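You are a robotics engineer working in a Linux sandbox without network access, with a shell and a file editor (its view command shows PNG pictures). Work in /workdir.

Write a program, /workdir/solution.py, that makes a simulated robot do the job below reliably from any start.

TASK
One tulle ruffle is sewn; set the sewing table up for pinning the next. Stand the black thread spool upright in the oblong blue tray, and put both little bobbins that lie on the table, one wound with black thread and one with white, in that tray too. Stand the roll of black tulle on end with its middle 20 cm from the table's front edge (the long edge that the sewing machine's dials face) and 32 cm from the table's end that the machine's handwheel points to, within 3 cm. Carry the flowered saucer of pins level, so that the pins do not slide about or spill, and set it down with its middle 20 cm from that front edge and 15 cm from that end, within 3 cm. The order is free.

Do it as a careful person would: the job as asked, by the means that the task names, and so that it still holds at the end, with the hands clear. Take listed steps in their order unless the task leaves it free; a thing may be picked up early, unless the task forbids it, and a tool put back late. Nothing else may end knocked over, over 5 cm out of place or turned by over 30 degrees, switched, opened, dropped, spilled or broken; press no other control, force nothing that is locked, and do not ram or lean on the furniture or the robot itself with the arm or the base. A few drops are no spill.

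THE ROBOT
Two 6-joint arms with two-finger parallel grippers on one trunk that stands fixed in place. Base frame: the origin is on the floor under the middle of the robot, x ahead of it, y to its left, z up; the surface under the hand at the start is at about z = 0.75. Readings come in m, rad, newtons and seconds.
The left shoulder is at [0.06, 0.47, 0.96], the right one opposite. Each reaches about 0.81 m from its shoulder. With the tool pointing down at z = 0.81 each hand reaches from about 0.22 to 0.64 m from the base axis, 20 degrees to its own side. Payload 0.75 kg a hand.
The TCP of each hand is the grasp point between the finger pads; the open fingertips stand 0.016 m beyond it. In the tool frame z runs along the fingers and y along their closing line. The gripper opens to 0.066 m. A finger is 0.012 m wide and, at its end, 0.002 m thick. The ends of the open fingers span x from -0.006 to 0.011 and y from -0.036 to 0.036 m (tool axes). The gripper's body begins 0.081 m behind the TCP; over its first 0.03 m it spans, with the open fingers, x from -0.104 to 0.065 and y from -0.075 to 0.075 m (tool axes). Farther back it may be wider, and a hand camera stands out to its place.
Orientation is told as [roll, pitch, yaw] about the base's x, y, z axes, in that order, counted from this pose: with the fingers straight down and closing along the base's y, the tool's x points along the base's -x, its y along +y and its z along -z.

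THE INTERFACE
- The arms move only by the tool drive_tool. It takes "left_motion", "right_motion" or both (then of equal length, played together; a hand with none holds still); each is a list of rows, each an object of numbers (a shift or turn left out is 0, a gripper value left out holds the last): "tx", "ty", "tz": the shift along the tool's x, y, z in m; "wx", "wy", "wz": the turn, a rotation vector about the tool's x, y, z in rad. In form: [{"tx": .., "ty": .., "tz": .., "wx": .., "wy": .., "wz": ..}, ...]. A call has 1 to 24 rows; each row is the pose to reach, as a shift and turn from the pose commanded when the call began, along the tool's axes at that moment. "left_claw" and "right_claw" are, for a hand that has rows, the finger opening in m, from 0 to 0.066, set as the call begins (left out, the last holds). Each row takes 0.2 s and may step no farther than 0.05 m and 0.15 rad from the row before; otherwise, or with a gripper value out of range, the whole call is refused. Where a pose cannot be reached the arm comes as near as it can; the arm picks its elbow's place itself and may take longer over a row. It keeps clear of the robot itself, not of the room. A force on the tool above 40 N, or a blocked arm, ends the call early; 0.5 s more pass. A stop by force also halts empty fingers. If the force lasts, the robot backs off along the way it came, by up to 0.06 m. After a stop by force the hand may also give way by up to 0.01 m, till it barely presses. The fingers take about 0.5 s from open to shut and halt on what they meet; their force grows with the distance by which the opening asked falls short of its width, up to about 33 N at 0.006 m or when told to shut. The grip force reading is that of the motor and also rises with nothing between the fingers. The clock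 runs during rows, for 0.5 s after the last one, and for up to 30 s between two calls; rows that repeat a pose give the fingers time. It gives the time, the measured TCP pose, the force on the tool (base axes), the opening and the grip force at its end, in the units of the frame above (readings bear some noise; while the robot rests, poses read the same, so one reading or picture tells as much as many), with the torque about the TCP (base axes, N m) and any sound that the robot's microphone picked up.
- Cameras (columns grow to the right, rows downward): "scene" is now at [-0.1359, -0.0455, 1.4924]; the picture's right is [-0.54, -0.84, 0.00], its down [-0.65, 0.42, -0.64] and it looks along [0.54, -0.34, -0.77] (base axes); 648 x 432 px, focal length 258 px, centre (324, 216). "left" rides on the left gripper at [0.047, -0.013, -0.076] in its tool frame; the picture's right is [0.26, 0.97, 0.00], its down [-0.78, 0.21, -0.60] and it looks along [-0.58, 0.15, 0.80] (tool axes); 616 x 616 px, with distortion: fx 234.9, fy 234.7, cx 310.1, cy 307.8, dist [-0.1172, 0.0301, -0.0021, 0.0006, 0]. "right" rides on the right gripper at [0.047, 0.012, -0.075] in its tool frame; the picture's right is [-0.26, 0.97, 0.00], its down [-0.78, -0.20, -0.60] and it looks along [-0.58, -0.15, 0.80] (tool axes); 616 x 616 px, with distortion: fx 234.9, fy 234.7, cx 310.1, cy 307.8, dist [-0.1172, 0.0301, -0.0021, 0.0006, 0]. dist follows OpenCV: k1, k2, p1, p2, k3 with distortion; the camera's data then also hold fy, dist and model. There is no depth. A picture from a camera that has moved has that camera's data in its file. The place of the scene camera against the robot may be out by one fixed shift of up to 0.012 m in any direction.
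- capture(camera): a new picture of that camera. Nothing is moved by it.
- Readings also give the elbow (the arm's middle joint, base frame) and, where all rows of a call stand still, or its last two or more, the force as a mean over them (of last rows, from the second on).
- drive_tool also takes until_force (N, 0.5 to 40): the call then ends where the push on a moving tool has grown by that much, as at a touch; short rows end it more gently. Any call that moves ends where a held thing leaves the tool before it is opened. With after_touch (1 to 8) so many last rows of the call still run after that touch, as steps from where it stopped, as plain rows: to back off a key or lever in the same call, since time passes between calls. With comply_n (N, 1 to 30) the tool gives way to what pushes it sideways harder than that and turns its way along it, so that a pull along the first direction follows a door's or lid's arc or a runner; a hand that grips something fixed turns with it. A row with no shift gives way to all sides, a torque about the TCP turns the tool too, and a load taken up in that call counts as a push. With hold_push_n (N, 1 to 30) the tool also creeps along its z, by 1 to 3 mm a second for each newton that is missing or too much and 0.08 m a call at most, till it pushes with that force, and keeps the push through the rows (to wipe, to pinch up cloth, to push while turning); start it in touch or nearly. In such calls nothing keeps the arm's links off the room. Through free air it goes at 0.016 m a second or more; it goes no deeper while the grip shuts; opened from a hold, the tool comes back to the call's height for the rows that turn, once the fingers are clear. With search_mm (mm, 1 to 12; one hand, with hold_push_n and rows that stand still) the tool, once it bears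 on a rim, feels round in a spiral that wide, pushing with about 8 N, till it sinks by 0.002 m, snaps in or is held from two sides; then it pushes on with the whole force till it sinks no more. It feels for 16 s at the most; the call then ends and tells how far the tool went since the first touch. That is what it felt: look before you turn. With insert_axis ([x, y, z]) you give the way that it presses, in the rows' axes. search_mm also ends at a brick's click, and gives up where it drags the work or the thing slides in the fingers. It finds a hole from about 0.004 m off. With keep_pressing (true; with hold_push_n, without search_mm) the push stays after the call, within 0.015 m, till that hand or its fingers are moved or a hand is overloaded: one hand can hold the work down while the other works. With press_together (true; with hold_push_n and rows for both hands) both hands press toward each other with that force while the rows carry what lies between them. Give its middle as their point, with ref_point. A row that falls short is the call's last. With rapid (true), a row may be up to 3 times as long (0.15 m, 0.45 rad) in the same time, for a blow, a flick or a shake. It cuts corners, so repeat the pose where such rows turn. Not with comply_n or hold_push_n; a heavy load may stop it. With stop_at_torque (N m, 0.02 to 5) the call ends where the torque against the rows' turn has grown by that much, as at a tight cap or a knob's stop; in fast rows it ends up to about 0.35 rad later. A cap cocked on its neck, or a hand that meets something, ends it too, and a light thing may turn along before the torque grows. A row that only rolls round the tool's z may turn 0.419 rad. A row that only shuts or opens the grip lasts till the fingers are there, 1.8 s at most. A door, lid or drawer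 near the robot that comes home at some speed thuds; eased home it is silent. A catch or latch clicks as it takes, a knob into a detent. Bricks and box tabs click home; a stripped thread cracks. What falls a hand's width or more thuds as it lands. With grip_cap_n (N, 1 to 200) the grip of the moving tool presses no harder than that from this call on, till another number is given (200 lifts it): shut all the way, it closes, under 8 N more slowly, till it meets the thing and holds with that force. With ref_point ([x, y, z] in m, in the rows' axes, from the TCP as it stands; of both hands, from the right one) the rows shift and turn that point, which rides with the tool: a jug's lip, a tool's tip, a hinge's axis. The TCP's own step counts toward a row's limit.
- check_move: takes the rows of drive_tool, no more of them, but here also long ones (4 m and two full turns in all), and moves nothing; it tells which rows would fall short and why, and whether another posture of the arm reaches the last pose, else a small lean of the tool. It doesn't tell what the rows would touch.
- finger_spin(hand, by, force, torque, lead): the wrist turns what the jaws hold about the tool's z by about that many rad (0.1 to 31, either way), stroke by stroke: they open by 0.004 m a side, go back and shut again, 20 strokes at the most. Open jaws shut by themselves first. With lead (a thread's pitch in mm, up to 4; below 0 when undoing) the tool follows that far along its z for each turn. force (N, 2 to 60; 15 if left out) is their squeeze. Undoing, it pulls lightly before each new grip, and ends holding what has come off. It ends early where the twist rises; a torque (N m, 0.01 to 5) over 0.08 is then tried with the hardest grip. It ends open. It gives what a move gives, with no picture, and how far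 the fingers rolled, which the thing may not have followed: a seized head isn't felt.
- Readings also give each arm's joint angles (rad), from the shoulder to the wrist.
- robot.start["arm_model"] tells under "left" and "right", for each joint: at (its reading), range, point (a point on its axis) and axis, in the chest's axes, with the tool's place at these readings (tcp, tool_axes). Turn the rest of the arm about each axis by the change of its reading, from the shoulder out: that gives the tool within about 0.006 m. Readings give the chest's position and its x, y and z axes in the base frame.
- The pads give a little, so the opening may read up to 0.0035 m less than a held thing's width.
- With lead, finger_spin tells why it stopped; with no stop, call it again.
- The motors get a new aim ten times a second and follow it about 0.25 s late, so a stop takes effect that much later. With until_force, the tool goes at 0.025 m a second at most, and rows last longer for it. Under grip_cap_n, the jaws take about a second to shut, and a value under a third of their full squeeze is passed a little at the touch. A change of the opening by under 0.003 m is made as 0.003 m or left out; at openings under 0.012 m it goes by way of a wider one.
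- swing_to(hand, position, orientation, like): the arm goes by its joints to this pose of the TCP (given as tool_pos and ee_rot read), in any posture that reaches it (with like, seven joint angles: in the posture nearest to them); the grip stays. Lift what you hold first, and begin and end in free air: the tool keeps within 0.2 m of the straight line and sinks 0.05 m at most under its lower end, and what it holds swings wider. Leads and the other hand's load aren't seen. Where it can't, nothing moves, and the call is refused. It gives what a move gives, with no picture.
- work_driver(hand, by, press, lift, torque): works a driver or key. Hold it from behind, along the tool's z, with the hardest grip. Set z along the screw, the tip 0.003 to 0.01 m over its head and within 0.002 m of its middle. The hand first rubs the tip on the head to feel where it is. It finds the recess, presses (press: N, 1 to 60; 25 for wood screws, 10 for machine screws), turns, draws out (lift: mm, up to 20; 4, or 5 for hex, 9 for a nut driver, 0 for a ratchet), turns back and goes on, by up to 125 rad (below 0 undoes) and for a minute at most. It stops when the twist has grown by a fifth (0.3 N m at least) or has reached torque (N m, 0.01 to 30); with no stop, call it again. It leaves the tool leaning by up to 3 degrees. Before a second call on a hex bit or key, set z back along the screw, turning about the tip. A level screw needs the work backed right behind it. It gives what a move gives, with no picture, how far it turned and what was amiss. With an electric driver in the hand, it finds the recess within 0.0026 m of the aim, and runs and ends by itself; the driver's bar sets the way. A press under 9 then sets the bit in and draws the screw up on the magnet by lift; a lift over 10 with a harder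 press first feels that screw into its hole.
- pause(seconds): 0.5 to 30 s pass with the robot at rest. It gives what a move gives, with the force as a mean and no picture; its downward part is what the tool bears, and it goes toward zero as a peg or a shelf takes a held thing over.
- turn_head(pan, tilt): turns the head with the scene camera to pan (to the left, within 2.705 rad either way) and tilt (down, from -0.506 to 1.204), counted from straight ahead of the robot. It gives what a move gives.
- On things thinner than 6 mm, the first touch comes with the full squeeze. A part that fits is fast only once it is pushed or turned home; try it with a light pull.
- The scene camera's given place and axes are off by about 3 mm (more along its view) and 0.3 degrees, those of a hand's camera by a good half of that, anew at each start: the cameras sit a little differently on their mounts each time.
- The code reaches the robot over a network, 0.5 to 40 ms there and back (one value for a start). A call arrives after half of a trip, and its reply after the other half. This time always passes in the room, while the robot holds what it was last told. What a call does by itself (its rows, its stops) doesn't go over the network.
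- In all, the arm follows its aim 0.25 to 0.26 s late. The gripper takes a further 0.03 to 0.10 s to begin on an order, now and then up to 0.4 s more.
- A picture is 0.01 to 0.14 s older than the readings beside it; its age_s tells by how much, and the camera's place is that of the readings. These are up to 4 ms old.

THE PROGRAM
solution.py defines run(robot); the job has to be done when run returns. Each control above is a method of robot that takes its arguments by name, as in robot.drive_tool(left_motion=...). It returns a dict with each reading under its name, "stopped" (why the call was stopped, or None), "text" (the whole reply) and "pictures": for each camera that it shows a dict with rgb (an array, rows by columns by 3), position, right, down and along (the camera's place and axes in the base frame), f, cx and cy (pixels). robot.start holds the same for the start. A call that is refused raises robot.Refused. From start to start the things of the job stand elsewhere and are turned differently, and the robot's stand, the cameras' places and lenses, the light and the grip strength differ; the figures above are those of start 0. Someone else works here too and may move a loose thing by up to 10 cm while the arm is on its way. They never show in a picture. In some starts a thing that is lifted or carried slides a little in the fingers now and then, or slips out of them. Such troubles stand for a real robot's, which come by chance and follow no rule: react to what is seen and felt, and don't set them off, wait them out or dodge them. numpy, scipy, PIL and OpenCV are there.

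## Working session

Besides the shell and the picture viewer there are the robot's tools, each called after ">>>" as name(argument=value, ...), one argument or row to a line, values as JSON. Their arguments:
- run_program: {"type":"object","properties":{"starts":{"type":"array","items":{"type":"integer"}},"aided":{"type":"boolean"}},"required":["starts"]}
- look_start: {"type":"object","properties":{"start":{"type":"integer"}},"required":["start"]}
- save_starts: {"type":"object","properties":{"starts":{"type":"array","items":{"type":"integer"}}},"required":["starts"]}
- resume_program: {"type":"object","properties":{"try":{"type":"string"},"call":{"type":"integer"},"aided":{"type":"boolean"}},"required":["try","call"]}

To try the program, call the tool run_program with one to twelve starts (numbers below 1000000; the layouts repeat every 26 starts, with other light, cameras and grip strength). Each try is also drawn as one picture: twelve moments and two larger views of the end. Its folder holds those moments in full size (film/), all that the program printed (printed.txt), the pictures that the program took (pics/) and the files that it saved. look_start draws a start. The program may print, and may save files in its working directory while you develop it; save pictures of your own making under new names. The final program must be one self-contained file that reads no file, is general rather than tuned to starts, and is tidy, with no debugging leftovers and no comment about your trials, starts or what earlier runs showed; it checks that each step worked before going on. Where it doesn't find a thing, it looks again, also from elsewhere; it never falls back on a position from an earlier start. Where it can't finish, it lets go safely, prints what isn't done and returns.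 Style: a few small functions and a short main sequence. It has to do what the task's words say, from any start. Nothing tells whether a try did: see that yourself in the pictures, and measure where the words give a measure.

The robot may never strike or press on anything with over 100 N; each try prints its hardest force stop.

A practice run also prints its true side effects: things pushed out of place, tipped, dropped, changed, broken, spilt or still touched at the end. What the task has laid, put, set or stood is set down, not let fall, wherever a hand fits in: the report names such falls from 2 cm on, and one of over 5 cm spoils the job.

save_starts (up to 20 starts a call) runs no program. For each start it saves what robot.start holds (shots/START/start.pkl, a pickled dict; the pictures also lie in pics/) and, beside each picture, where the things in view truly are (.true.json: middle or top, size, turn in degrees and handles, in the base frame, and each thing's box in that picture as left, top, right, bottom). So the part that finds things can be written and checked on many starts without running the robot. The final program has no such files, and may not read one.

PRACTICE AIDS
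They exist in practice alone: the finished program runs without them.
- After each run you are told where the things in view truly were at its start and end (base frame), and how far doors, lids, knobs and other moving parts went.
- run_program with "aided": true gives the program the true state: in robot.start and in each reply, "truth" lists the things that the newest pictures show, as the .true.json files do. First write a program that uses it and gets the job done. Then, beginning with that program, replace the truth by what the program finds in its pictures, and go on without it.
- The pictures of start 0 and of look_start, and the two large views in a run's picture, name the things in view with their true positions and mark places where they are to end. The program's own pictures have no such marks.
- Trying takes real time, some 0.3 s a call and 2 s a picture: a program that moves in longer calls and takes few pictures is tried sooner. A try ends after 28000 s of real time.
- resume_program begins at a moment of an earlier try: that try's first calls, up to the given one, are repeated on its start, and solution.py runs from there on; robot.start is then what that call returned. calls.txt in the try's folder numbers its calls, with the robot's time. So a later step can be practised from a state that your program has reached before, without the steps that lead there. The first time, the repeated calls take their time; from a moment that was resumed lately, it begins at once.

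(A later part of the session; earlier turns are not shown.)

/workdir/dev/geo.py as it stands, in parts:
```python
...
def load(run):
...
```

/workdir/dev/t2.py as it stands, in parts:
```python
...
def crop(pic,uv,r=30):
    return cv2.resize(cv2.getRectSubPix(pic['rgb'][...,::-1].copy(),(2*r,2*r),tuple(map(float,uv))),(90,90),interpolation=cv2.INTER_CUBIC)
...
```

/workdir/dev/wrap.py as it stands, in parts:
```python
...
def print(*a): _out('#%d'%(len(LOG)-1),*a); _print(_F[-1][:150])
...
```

View /tmp/pins_check.png

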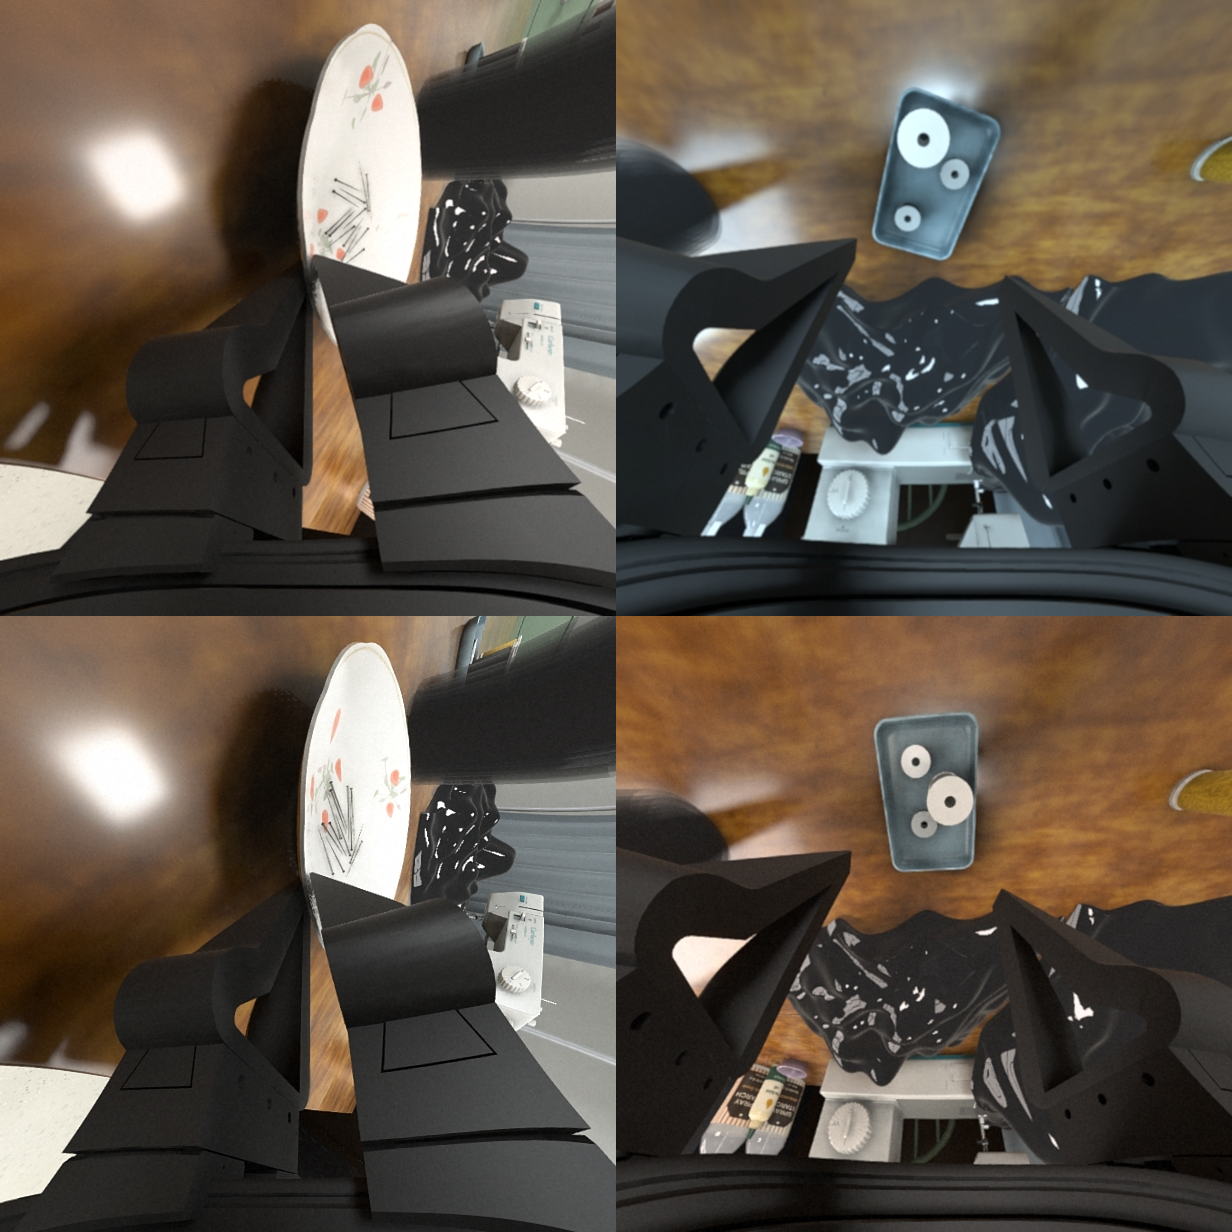

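```bash
cd /workdir; for s in 1000 1001 1002 1003 1004 1005 1006 1007 1008 1009 1010 1011; do echo -n "$s: "; ls runs/042_start$s/pics/*.png | xargs -n1 basename | sed 's/.png//' | tail -32 | tr '\n' ' '; echo; done; cat runs/042_start1007/pics/205_right.json; grep -n "^def \|^class " solution.py | tail -45
```

```text
1000: 113_left 115_left 123_left 129_left 136_left 138_left 141_left 145_scene 148_right 150_right 156_right 164_right 166_right 171_scene 172_scene 176_right 178_right 181_right 185_right 187_right 189_right 192_right 194_right 196_right 198_right 200_right 202_right 204_right 213_scene 215_left 217_scene 218_scene 
1001: 131_left 133_left 140_left 147_left 154_left 159_scene 162_right 164_right 170_right 177_right 179_right 183_scene 184_scene 188_right 190_right 193_right 195_right 199_right 201_right 204_right 206_right 208_right 210_right 212_right 214_right 217_right 219_right 221_right 229_scene 232_left 235_scene 236_scene 
1002: 114_left 116_left 118_left 125_left 133_left 139_left 144_scene 147_right 149_right 155_right 162_right 164_right 169_scene 170_scene 174_right 176_right 179_right 183_right 185_right 187_right 190_right 192_right 194_right 196_right 198_right 200_right 202_right 205_right 213_scene 216_left 219_scene 220_scene 
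1003: 109_left 111_left 113_left 120_left 130_left 137_left 139_left 142_left 146_scene 149_right 151_right 157_right 165_right 167_right 171_scene 172_scene 176_right 178_right 181_right 183_right 185_right 189_right 191_right 194_right 196_right 198_right 200_right 202_right 211_scene 213_left 215_scene 216_scene 
1004: 143_left 145_left 147_left 154_left 162_left 168_left 173_scene 176_right 178_right 184_right 192_right 194_right 198_scene 199_scene 203_right 205_right 207_right 212_right 214_right 216_right 218_right 221_right 223_right 225_right 227_right 229_right 231_right 233_right 243_scene 246_left 249_scene 250_scene 
1005: 131_right 134_right 140_right 147_right 149_right 154_scene 155_scene 159_right 161_right 164_right 166_right 168_right 170_right 174_right 177_right 179_right 181_right 184_right 186_right 188_right 190_right 192_right 194_right 196_right 198_right 201_right 203_right 205_right 214_scene 216_left 218_scene 219_scene 
1006: 108_left 115_left 122_left 129_left 133_scene 136_right 138_right 144_right 151_right 153_right 158_scene 159_scene 163_right 165_right 168_right 170_right 174_right 176_right 179_right 181_right 183_right 185_right 187_right 190_right 192_right 194_right 196_right 198_right 207_scene 209_left 211_scene 212_scene 
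1007: 115_left 117_left 124_left 130_left 137_left 142_scene 145_right 147_right 153_right 160_right 162_right 167_scene 168_scene 172_right 174_right 177_right 179_right 183_right 185_right 188_right 190_right 192_right 194_right 196_right 199_right 201_right 203_right 205_right 214_scene 217_left 220_scene 221_scene 
1008: 154_left 161_left 168_left 171_scene 174_right 176_right 182_right 190_right 192_right 196_scene 197_scene 201_right 203_right 205_right 210_right 212_right 214_right 216_right 219_right 221_right 223_right 225_right 227_right 229_right 231_right 233_right 242_scene 244_left 246_left 248_left 250_scene 251_scene 
1009: 126_left 130_scene 133_right 137_right 144_right 150_right 152_right 157_scene 158_scene 162_right 164_right 167_right 169_right 173_right 175_right 178_right 180_right 182_right 184_right 187_right 189_right 191_right 193_right 195_right 197_right 199_right 201_right 203_right 214_scene 217_left 220_scene 221_scene 
1010: 197_scene 200_right 202_right 208_right 217_right 219_right 224_scene 225_scene 229_right 231_right 233_right 235_right 237_right 240_right 244_right 246_right 248_right 250_right 253_right 255_right 257_right 259_right 261_right 263_right 265_right 267_right 269_right 278_scene 280_left 282_left 284_scene 285_scene 
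1011: 175_right 177_right 181_right 183_right 185_right 188_right 190_right 192_right 194_right 196_right 198_right 200_right 203_right 205_right 207_right 215_scene 219_right 221_right 223_right 225_right 228_right 230_right 232_right 236_right 238_right 240_right 243_right 245_right 253_scene 256_left 259_scene 260_scene 
{"position": [0.2745, -0.4738, 0.8294], "right": [0.2422, 0.6051, 0.7585], "down": [0.7773, -0.5889, 0.2215], "along": [0.5806, 0.536, -0.6129], "f": 234.9, "cx": 310.1, "cy": 307.8, "fy": 234.7, "dist": [-0.1172, 0.0301, -0.0021, 0.0006, 0], "model": "radial", "age_s": 0.041}772:def merged(old, new, within):
785:def park_arms(table, swing=False):
791:def survey(table, need):
805:def find_corner(table):
835:def planned_load(kind, lean):
840:def pick_stance(table, arm, kind, top, lean):
850:def put_stance(table, arm, load, feet, costs, lean, heading, but=None):
860:def plan_transfer(table, kind, top, places):
873:def holds(arm):
878:def check_grip(arm):
883:def confirm(arm, kind, seen, expected, within):
891:def look_aside(arm, heading, top, locate):
897:def come_down(arm, load, top, rot, clear, locate):
910:def pick_up(table, arm, kind, top, stance, locate):
938:def measure_load(arm, view):
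949:def lower(arm, pos, rot):
960:def leave_core(arm, top):
972:def let_go(arm):
983:def free_places(table, kind, centre, spread, but=None):
993:def set_on_table(table, arm, places):
1015:def look_from(table, arm, pos, heading, lean):
1025:def look_out(table, need, most=len(LOOKOUTS)):
1034:def look_into_tray(table, arm, swivel, spot, beyond):
1044:def tray_places(table, kind):
1051:def put_in_tray(table, arm):
1077:def find_again(table, arm, kind, top):
1087:def plan_relay(table, kind, top, bar):
1094:def fetch(table, thing):
1112:def behind_spool(table, view, bobbin):
1118:def missing_from_tray(table):
1138:def loose_of(table, kind):
1142:def fill_tray(table):
1164:def hand_goal(goal, seen_by_head, seen_by_hand):
1169:def place_roll(table):
1201:def rim_pose(saucer, heading, dip=RIM_DIP, back=0.0, rise=0.0):
1208:def saucer_headings(table, arm, start, goal, firsts):
1229:def reach_saucer(table, arm, heading):
1245:def watch_saucer(arm):
1255:def carry_saucer(arm, saucer, goal, headings):
1273:def land_saucer(arm):
1289:def leave_saucer(table, arm):
1304:def place_saucer(table):
1326:def recover(table):
1344:def persist(table, step):
1360:def run(robot):
```

```bash
cd /workdir; sed -n 1229,1374p solution.py; python3 - <<'E'
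from PIL import Image, ImageDraw
import glob, os, numpy as np, json
W=Image.new('RGB',(8*190,3*330),'white'); d=ImageDraw.Draw(W)
for i,s in enumerate(range(1000,1012)):
    ps=sorted(glob.glob(f'runs/042_start{s}/pics/*_right.png'))
    last=np.asarray(Image.open(ps[-1]).convert('L'),float)
    held=[]
    for p in ps[::-1]:
        g=np.asarray(Image.open(p).convert('L'),float)
        e=np.abs(g[290:480,200:470]-last[290:480,200:470])
        dark=last[290:480,200:470]<70
        v=(e[dark]>35).mean()
        if v>0.05: break
        held.append(p)
    first=held[-1]
    print(s,os.path.basename(first),os.path.basename(ps[-1]),len(held))
    for j,p in enumerate((first,ps[-1])):
        im=Image.open(p).convert('RGB').crop((295,120,415,310)).resize((190,301),Image.LANCZOS)
        x=(i%4)*380+j*190;y=(i//4)*330
        W.paste(im,(x,y+20)); d.text((x+4,y+4),f'{s} {os.path.basename(p)[:3]}',fill='black')
W.save('/tmp/pins_pairs.png')
E
```

```text
def reach_saucer(table, arm, heading):
    """Come up to the saucer, looking anew at each stop, till its wall is between the fingers. Returns its rim."""
    saucer = Circle(table.saucer, UP, 1)
    for back, rise, slack in RIM_STOPS:
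        for _ in range(3):
            arm.glide(*rim_pose(saucer, heading, back=back, rise=rise), 0.02 if rise else 0.008)
            view, centre = arm.view(), saucer.centre
            saucer = find_saucer(view, centre - 0.15, centre + 0.15) if rise else follow_saucer(view, centre, saucer.normal)
            if not saucer or saucer.share < 0.55 or saucer.normal[2] < 0.98 or length(saucer.centre - centre) > (0.05 if rise else 0.016):
                raise Setback("the saucer is not where it was")
            arm.calibrate(saucer.centre, TABLE_Z + SIZES["saucer"][1])
            if length(rim_pose(saucer, heading, back=back, rise=rise)[0] - arm.pos) < slack:
                break
    return saucer


def watch_saucer(arm):
    """See anew how the saucer sits in the fingers. Returns how much of its floor the pins cover."""
    check_grip(arm)
    view = arm.view()
    seen = follow_saucer(view, arm.pos + arm.rot @ arm.load.top, arm.rot @ arm.load.up)
    if seen.share > 0.5:
        arm.load = Load("saucer", (seen.centre - arm.pos) @ arm.rot, seen.normal @ arm.rot)
    return pin_share(view, arm.pos + arm.rot @ arm.load.top)


def carry_saucer(arm, saucer, goal, headings):
    """Pinch the saucer, lift it a little and carry it over the goal in short legs, levelling it for each."""
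    pos, rot = rim_pose(saucer, headings[0], 0)
    way, pins = at(goal, TABLE_Z + SIZES["saucer"][1]) - saucer.centre, []
    arm.load = Load("saucer", (saucer.centre - pos) @ rot, saucer.normal @ rot)
    arm.fingers(0.0, 4, grip_cap_n=10)
    arm.fingers(0.0, 2, grip_cap_n=200)
    for share in (0, *np.linspace(0, 1, 2 + int(length(way) / 0.13))):
        rot = tool_axes(np.interp(share, (0, 1), headings), np.pi / 2 - RIM_SLOPE, np.pi / 2)
        rot = turn(np.cross(rot @ arm.load.up, saucer.normal)) @ rot
        arm.glide(saucer.centre + way * share + UP * CARRY_HEIGHT - rot @ arm.load.top, rot, 0.011 if share else 0.004)
        pins.append(watch_saucer(arm))
        if arm.load.top[2] > 0.068 and share < 1:
            raise Setback("the saucer is sliding out of the fingers")
    if pins[-1] < pins[0] / 6:
        print("Not done: keeping the pins in the saucer")


def land_saucer(arm):
    """Lower the saucer, its far side first, till the table bears it, tips it back in the fingers or pries them open."""
    hang, width, dipped = arm.load.up, arm.width, arm.rot @ turn([RIM_DIP, 0, 0])
    pos = at(arm.pos, TABLE_Z + SIZES["saucer"][1] - (arm.rot @ arm.load.top)[2])
    for rise in np.arange(CARRY_HEIGHT - 0.002, -0.016, -0.0025):
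        aim = arm.aim
        arm.glide(pos + UP * rise, dipped, 0.004)
        if arm.uplift > BORNE or arm.width >= width + 0.0005:
            break
        watch_saucer(arm)
        if np.cross(hang, arm.load.up)[0] < -RIM_DIP / 3:
            break
    if arm.uplift > PRESSED:
        arm.drive([aim])


def leave_saucer(table, arm):
    """Land the saucer if it is held, open the fingers bit by bit, draw them off its rim and park."""
    try:
        if arm.load and holds(arm):
            land_saucer(arm)
    finally:
        for opening in (0.0065, 0.0105, 0.015, RIM_OPENING) if arm.load else ():
            arm.fingers(opening, 2)
        arm.load = None
        if arm.pos[2] < TABLE_Z + 0.045:
            arm.glide(arm.pos - 0.045 * arm.rot[:, 2], step=0.008)
        arm.glide(at(arm.pos, 0.97), step=0.03)
        table.park(arm, swing=True)


def place_saucer(table):
    """True if the saucer is at its place; else take it there."""
    seen, goal, arm = survey(table, lambda: table.saucer), table.place(0.2, 0.15), table.arms["right"]
    if seen is None:
        raise Setback("the saucer was not found")
    if length((seen - goal)[:2]) < NEAR_ENOUGH:
        return True
    first, _ = saucer_headings(table, arm, seen, goal, np.radians([45, 52, 38, 60, 30, 75, 90]))
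    table.shunned.append(first)
    pos, rot = rim_pose(Circle(seen, UP, 1), first, back=RIM_STOPS[0][0])
    arm.fingers(RIM_OPENING, 2)
    arm.swing(at(pos, 0.97), rot)
    saucer = reach_saucer(table, arm, first)
    table.shunned.clear()
    goal = hand_goal(goal, seen, saucer.centre)
    carry_saucer(arm, saucer, goal, saucer_headings(table, arm, saucer.centre, goal, [first]))
    leave_saucer(table, arm)
    return False


# ---------------------------------------------------------------- the job

def recover(table):
    """Set down whatever is held and take the hands up."""
    for arm in table.arms.values():
        if arm.rot[2, 2] > -0.7:  # a hand is turned this far up only at the saucer
            leave_saucer(table, arm)
        elif arm.load and holds(arm):
            kind = arm.load.kind
            top = set_on_table(table, arm, free_places(table, kind, arm.pos, 0.09))
            if kind == "roll":
                table.roll = top
            else:
                table.loose.append(Thing(kind, top, True))
        elif arm.load:
            let_go(arm)
        elif arm.pos[2] < TABLE_Z + 0.1:
            arm.glide(at(arm.pos, TABLE_Z + 0.11), step=0.012)


def persist(table, step):
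    """Repeat a step till it finds its work done, recovering from setbacks. Returns how many goes that took, or None."""
    setbacks = 0
    for goes in range(1, 16):
        try:
            recover(table)
            if step(table):
                return goes
        except (Setback, table.robot.Refused, ValueError, cv2.error) as setback:
            print("Setback:", setback)
            setbacks += 1
            if setbacks > 6:
                break
    return None


def run(robot):
    table = Table(robot)
    persist(table, lambda table: park_arms(table, swing=True))
    steps = {"bobbins and spool into the tray": fill_tray, "roll to its place": place_roll, "saucer to its place": place_saucer}
    goes = dict.fromkeys(steps)
    if persist(table, find_corner):
        for _ in range(3):
            goes = {name: persist(table, step) for name, step in steps.items()}
            if set(goes.values()) <= {1, None}:
                break
    if not persist(table, park_arms):
        print("Not done: taking the hands clear")
    for name in steps:
        if not goes[name]:
            print("Not done:", name)
1000 185_right.png 204_right.png 10
1001 199_right.png 221_right.png 11
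1002 183_right.png 205_right.png 11
1003 189_right.png 202_right.png 7
1004 212_right.png 233_right.png 11
1005 174_right.png 205_right.png 15
1006 174_right.png 198_right.png 12
1007 183_right.png 205_right.png 11
1008 210_right.png 233_right.png 12
1009 173_right.png 203_right.png 15
1010 244_right.png 269_right.png 13
1011 236_right.png 245_right.png 5
```

View /tmp/pins_pairs.png

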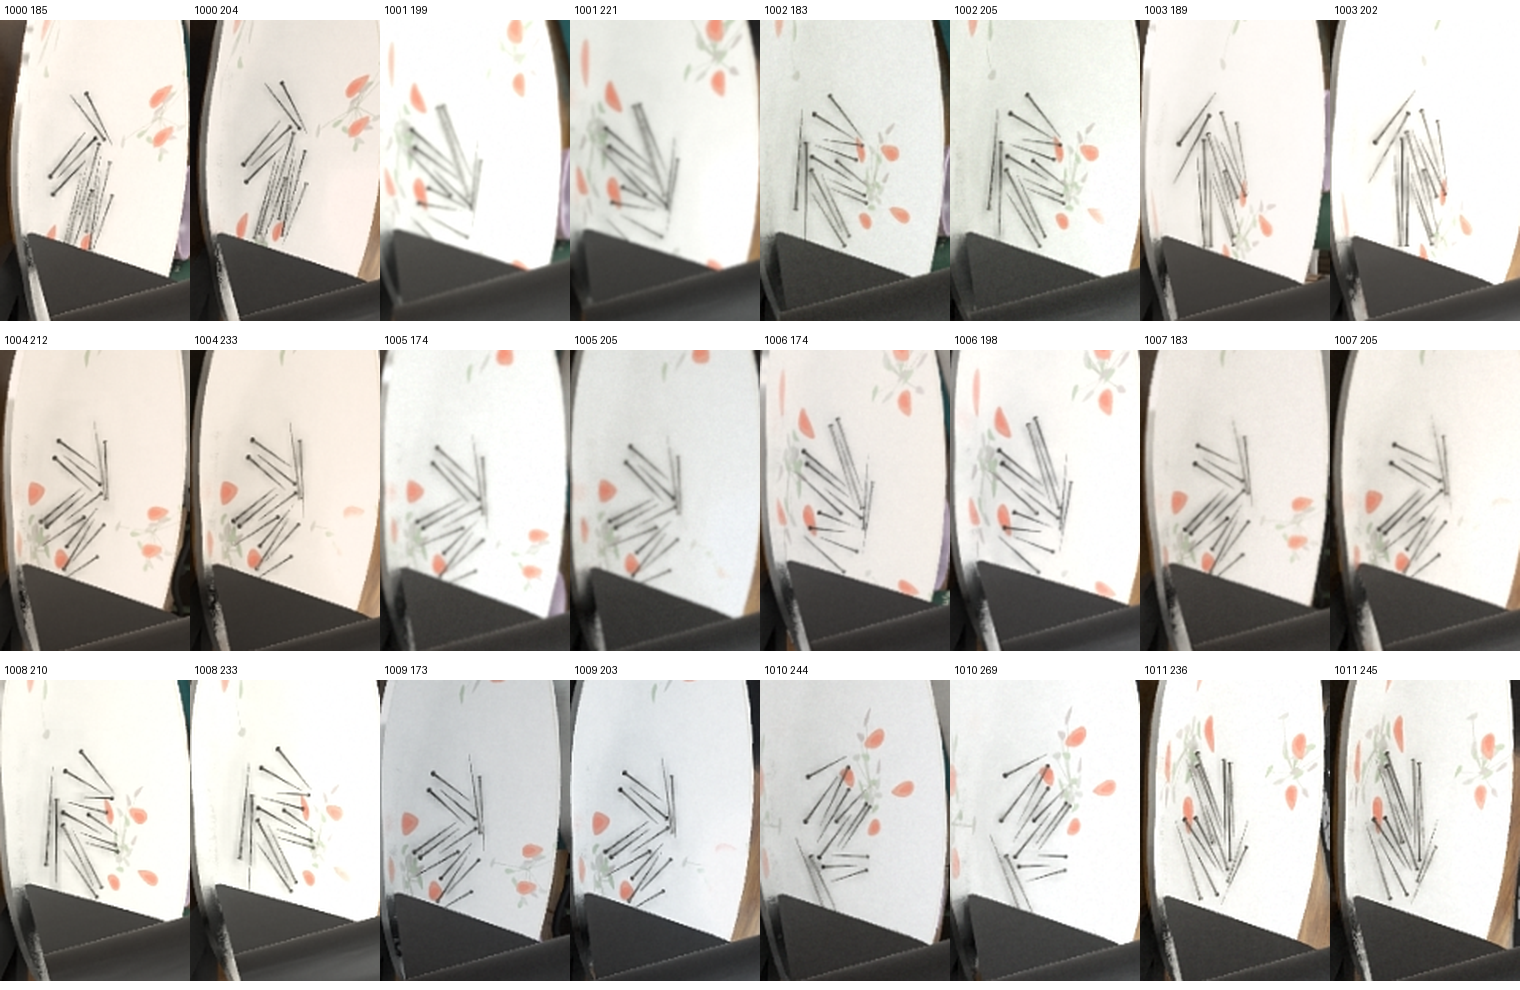

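```bash
cd /workdir; grep -n "NEAR_ENOUGH =" solution.py; python3 - <<'E'
from PIL import Image, ImageDraw
import glob, os, json
ps=[p for p in sorted(glob.glob('runs/042_start1011/pics/*_right.png')) if int(os.path.basename(p)[:3])>=172]
n=len(ps); cols=7; rows=(n+cols-1)//cols
W=Image.new('RGB',(cols*220,rows*350),'white'); d=ImageDraw.Draw(W)
for i,p in enumerate(ps):
    j=json.load(open(p[:-4]+'.json'))
    print(os.path.basename(p),j['position'])
    im=Image.open(p).convert('RGB').crop((250,10,470,340))
    x=(i%cols)*220;y=(i//cols)*350
    W.paste(im,(x,y+18)); d.text((x+4,y+3),os.path.basename(p)[:3],fill='black')
W.save('/tmp/s1011.png')
E
```

```text
1161:NEAR_ENOUGH = 0.015  # what the head's camera may show of the 3 cm allowed
172_right.png [0.6, -0.4471, 0.8623]
175_right.png [0.6262, -0.4198, 0.8403]
177_right.png [0.6244, -0.4173, 0.8372]
181_right.png [0.6194, -0.4215, 0.8465]
183_right.png [0.6258, -0.4152, 0.849]
185_right.png [0.5162, -0.4432, 0.8431]
188_right.png [0.4092, -0.4713, 0.8456]
190_right.png [0.307, -0.5023, 0.8466]
192_right.png [0.3081, -0.4999, 0.8494]
194_right.png [0.308, -0.4989, 0.8482]
196_right.png [0.3091, -0.4991, 0.8461]
198_right.png [0.3092, -0.4982, 0.8423]
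200_right.png [0.3059, -0.4973, 0.8387]
203_right.png [0.3096, -0.5001, 0.8376]
205_right.png [0.3078, -0.4988, 0.8355]
207_right.png [0.3085, -0.4989, 0.8329]
219_right.png [0.2341, -0.5202, 0.9273]
221_right.png [0.2506, -0.5379, 0.919]
223_right.png [0.266, -0.5124, 0.8623]
225_right.png [0.2658, -0.5148, 0.8595]
228_right.png [0.2832, -0.4824, 0.835]
230_right.png [0.28, -0.48, 0.8317]
232_right.png [0.282, -0.4842, 0.8314]
236_right.png [0.2787, -0.4841, 0.8445]
238_right.png [0.2765, -0.4794, 0.8401]
240_right.png [0.3158, -0.4925, 0.834]
243_right.png [0.3159, -0.4885, 0.8352]
245_right.png [0.3163, -0.4885, 0.8342]
```

View /tmp/s1011.png

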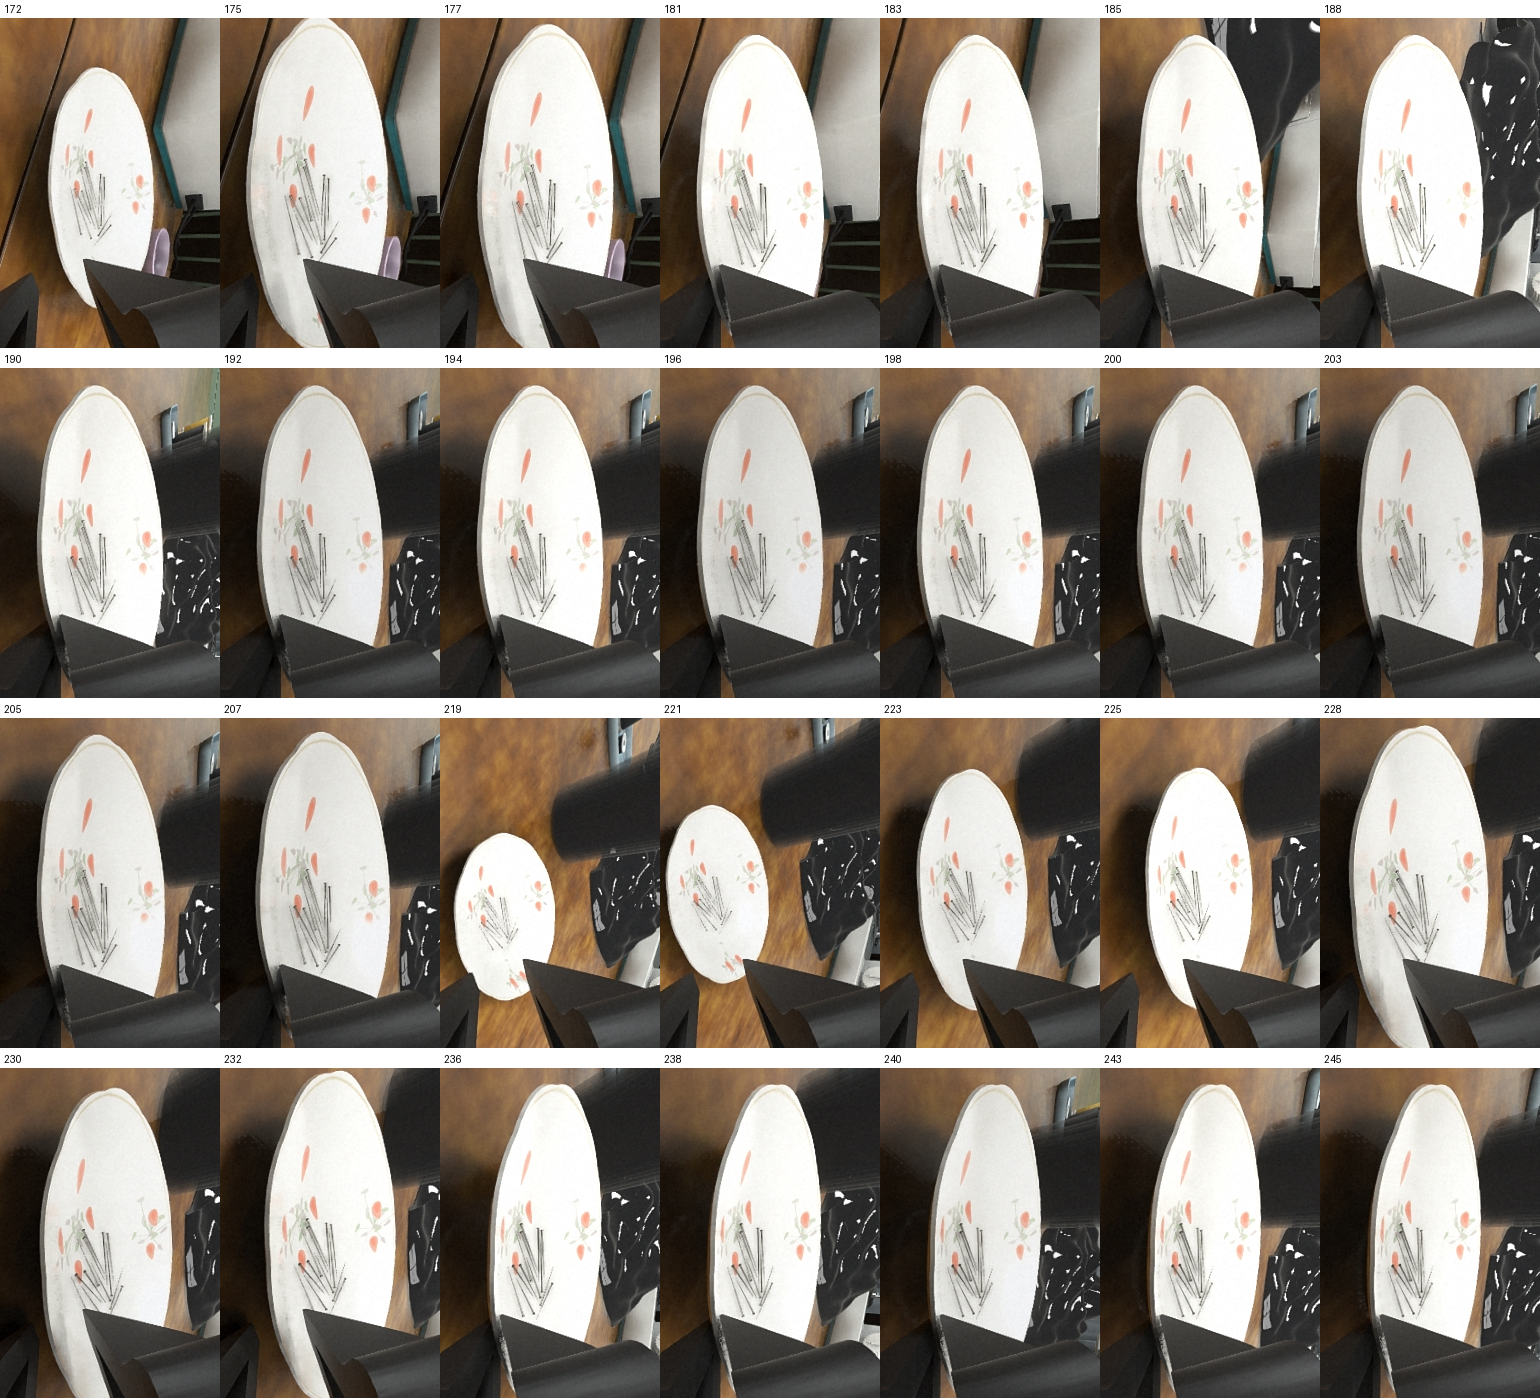

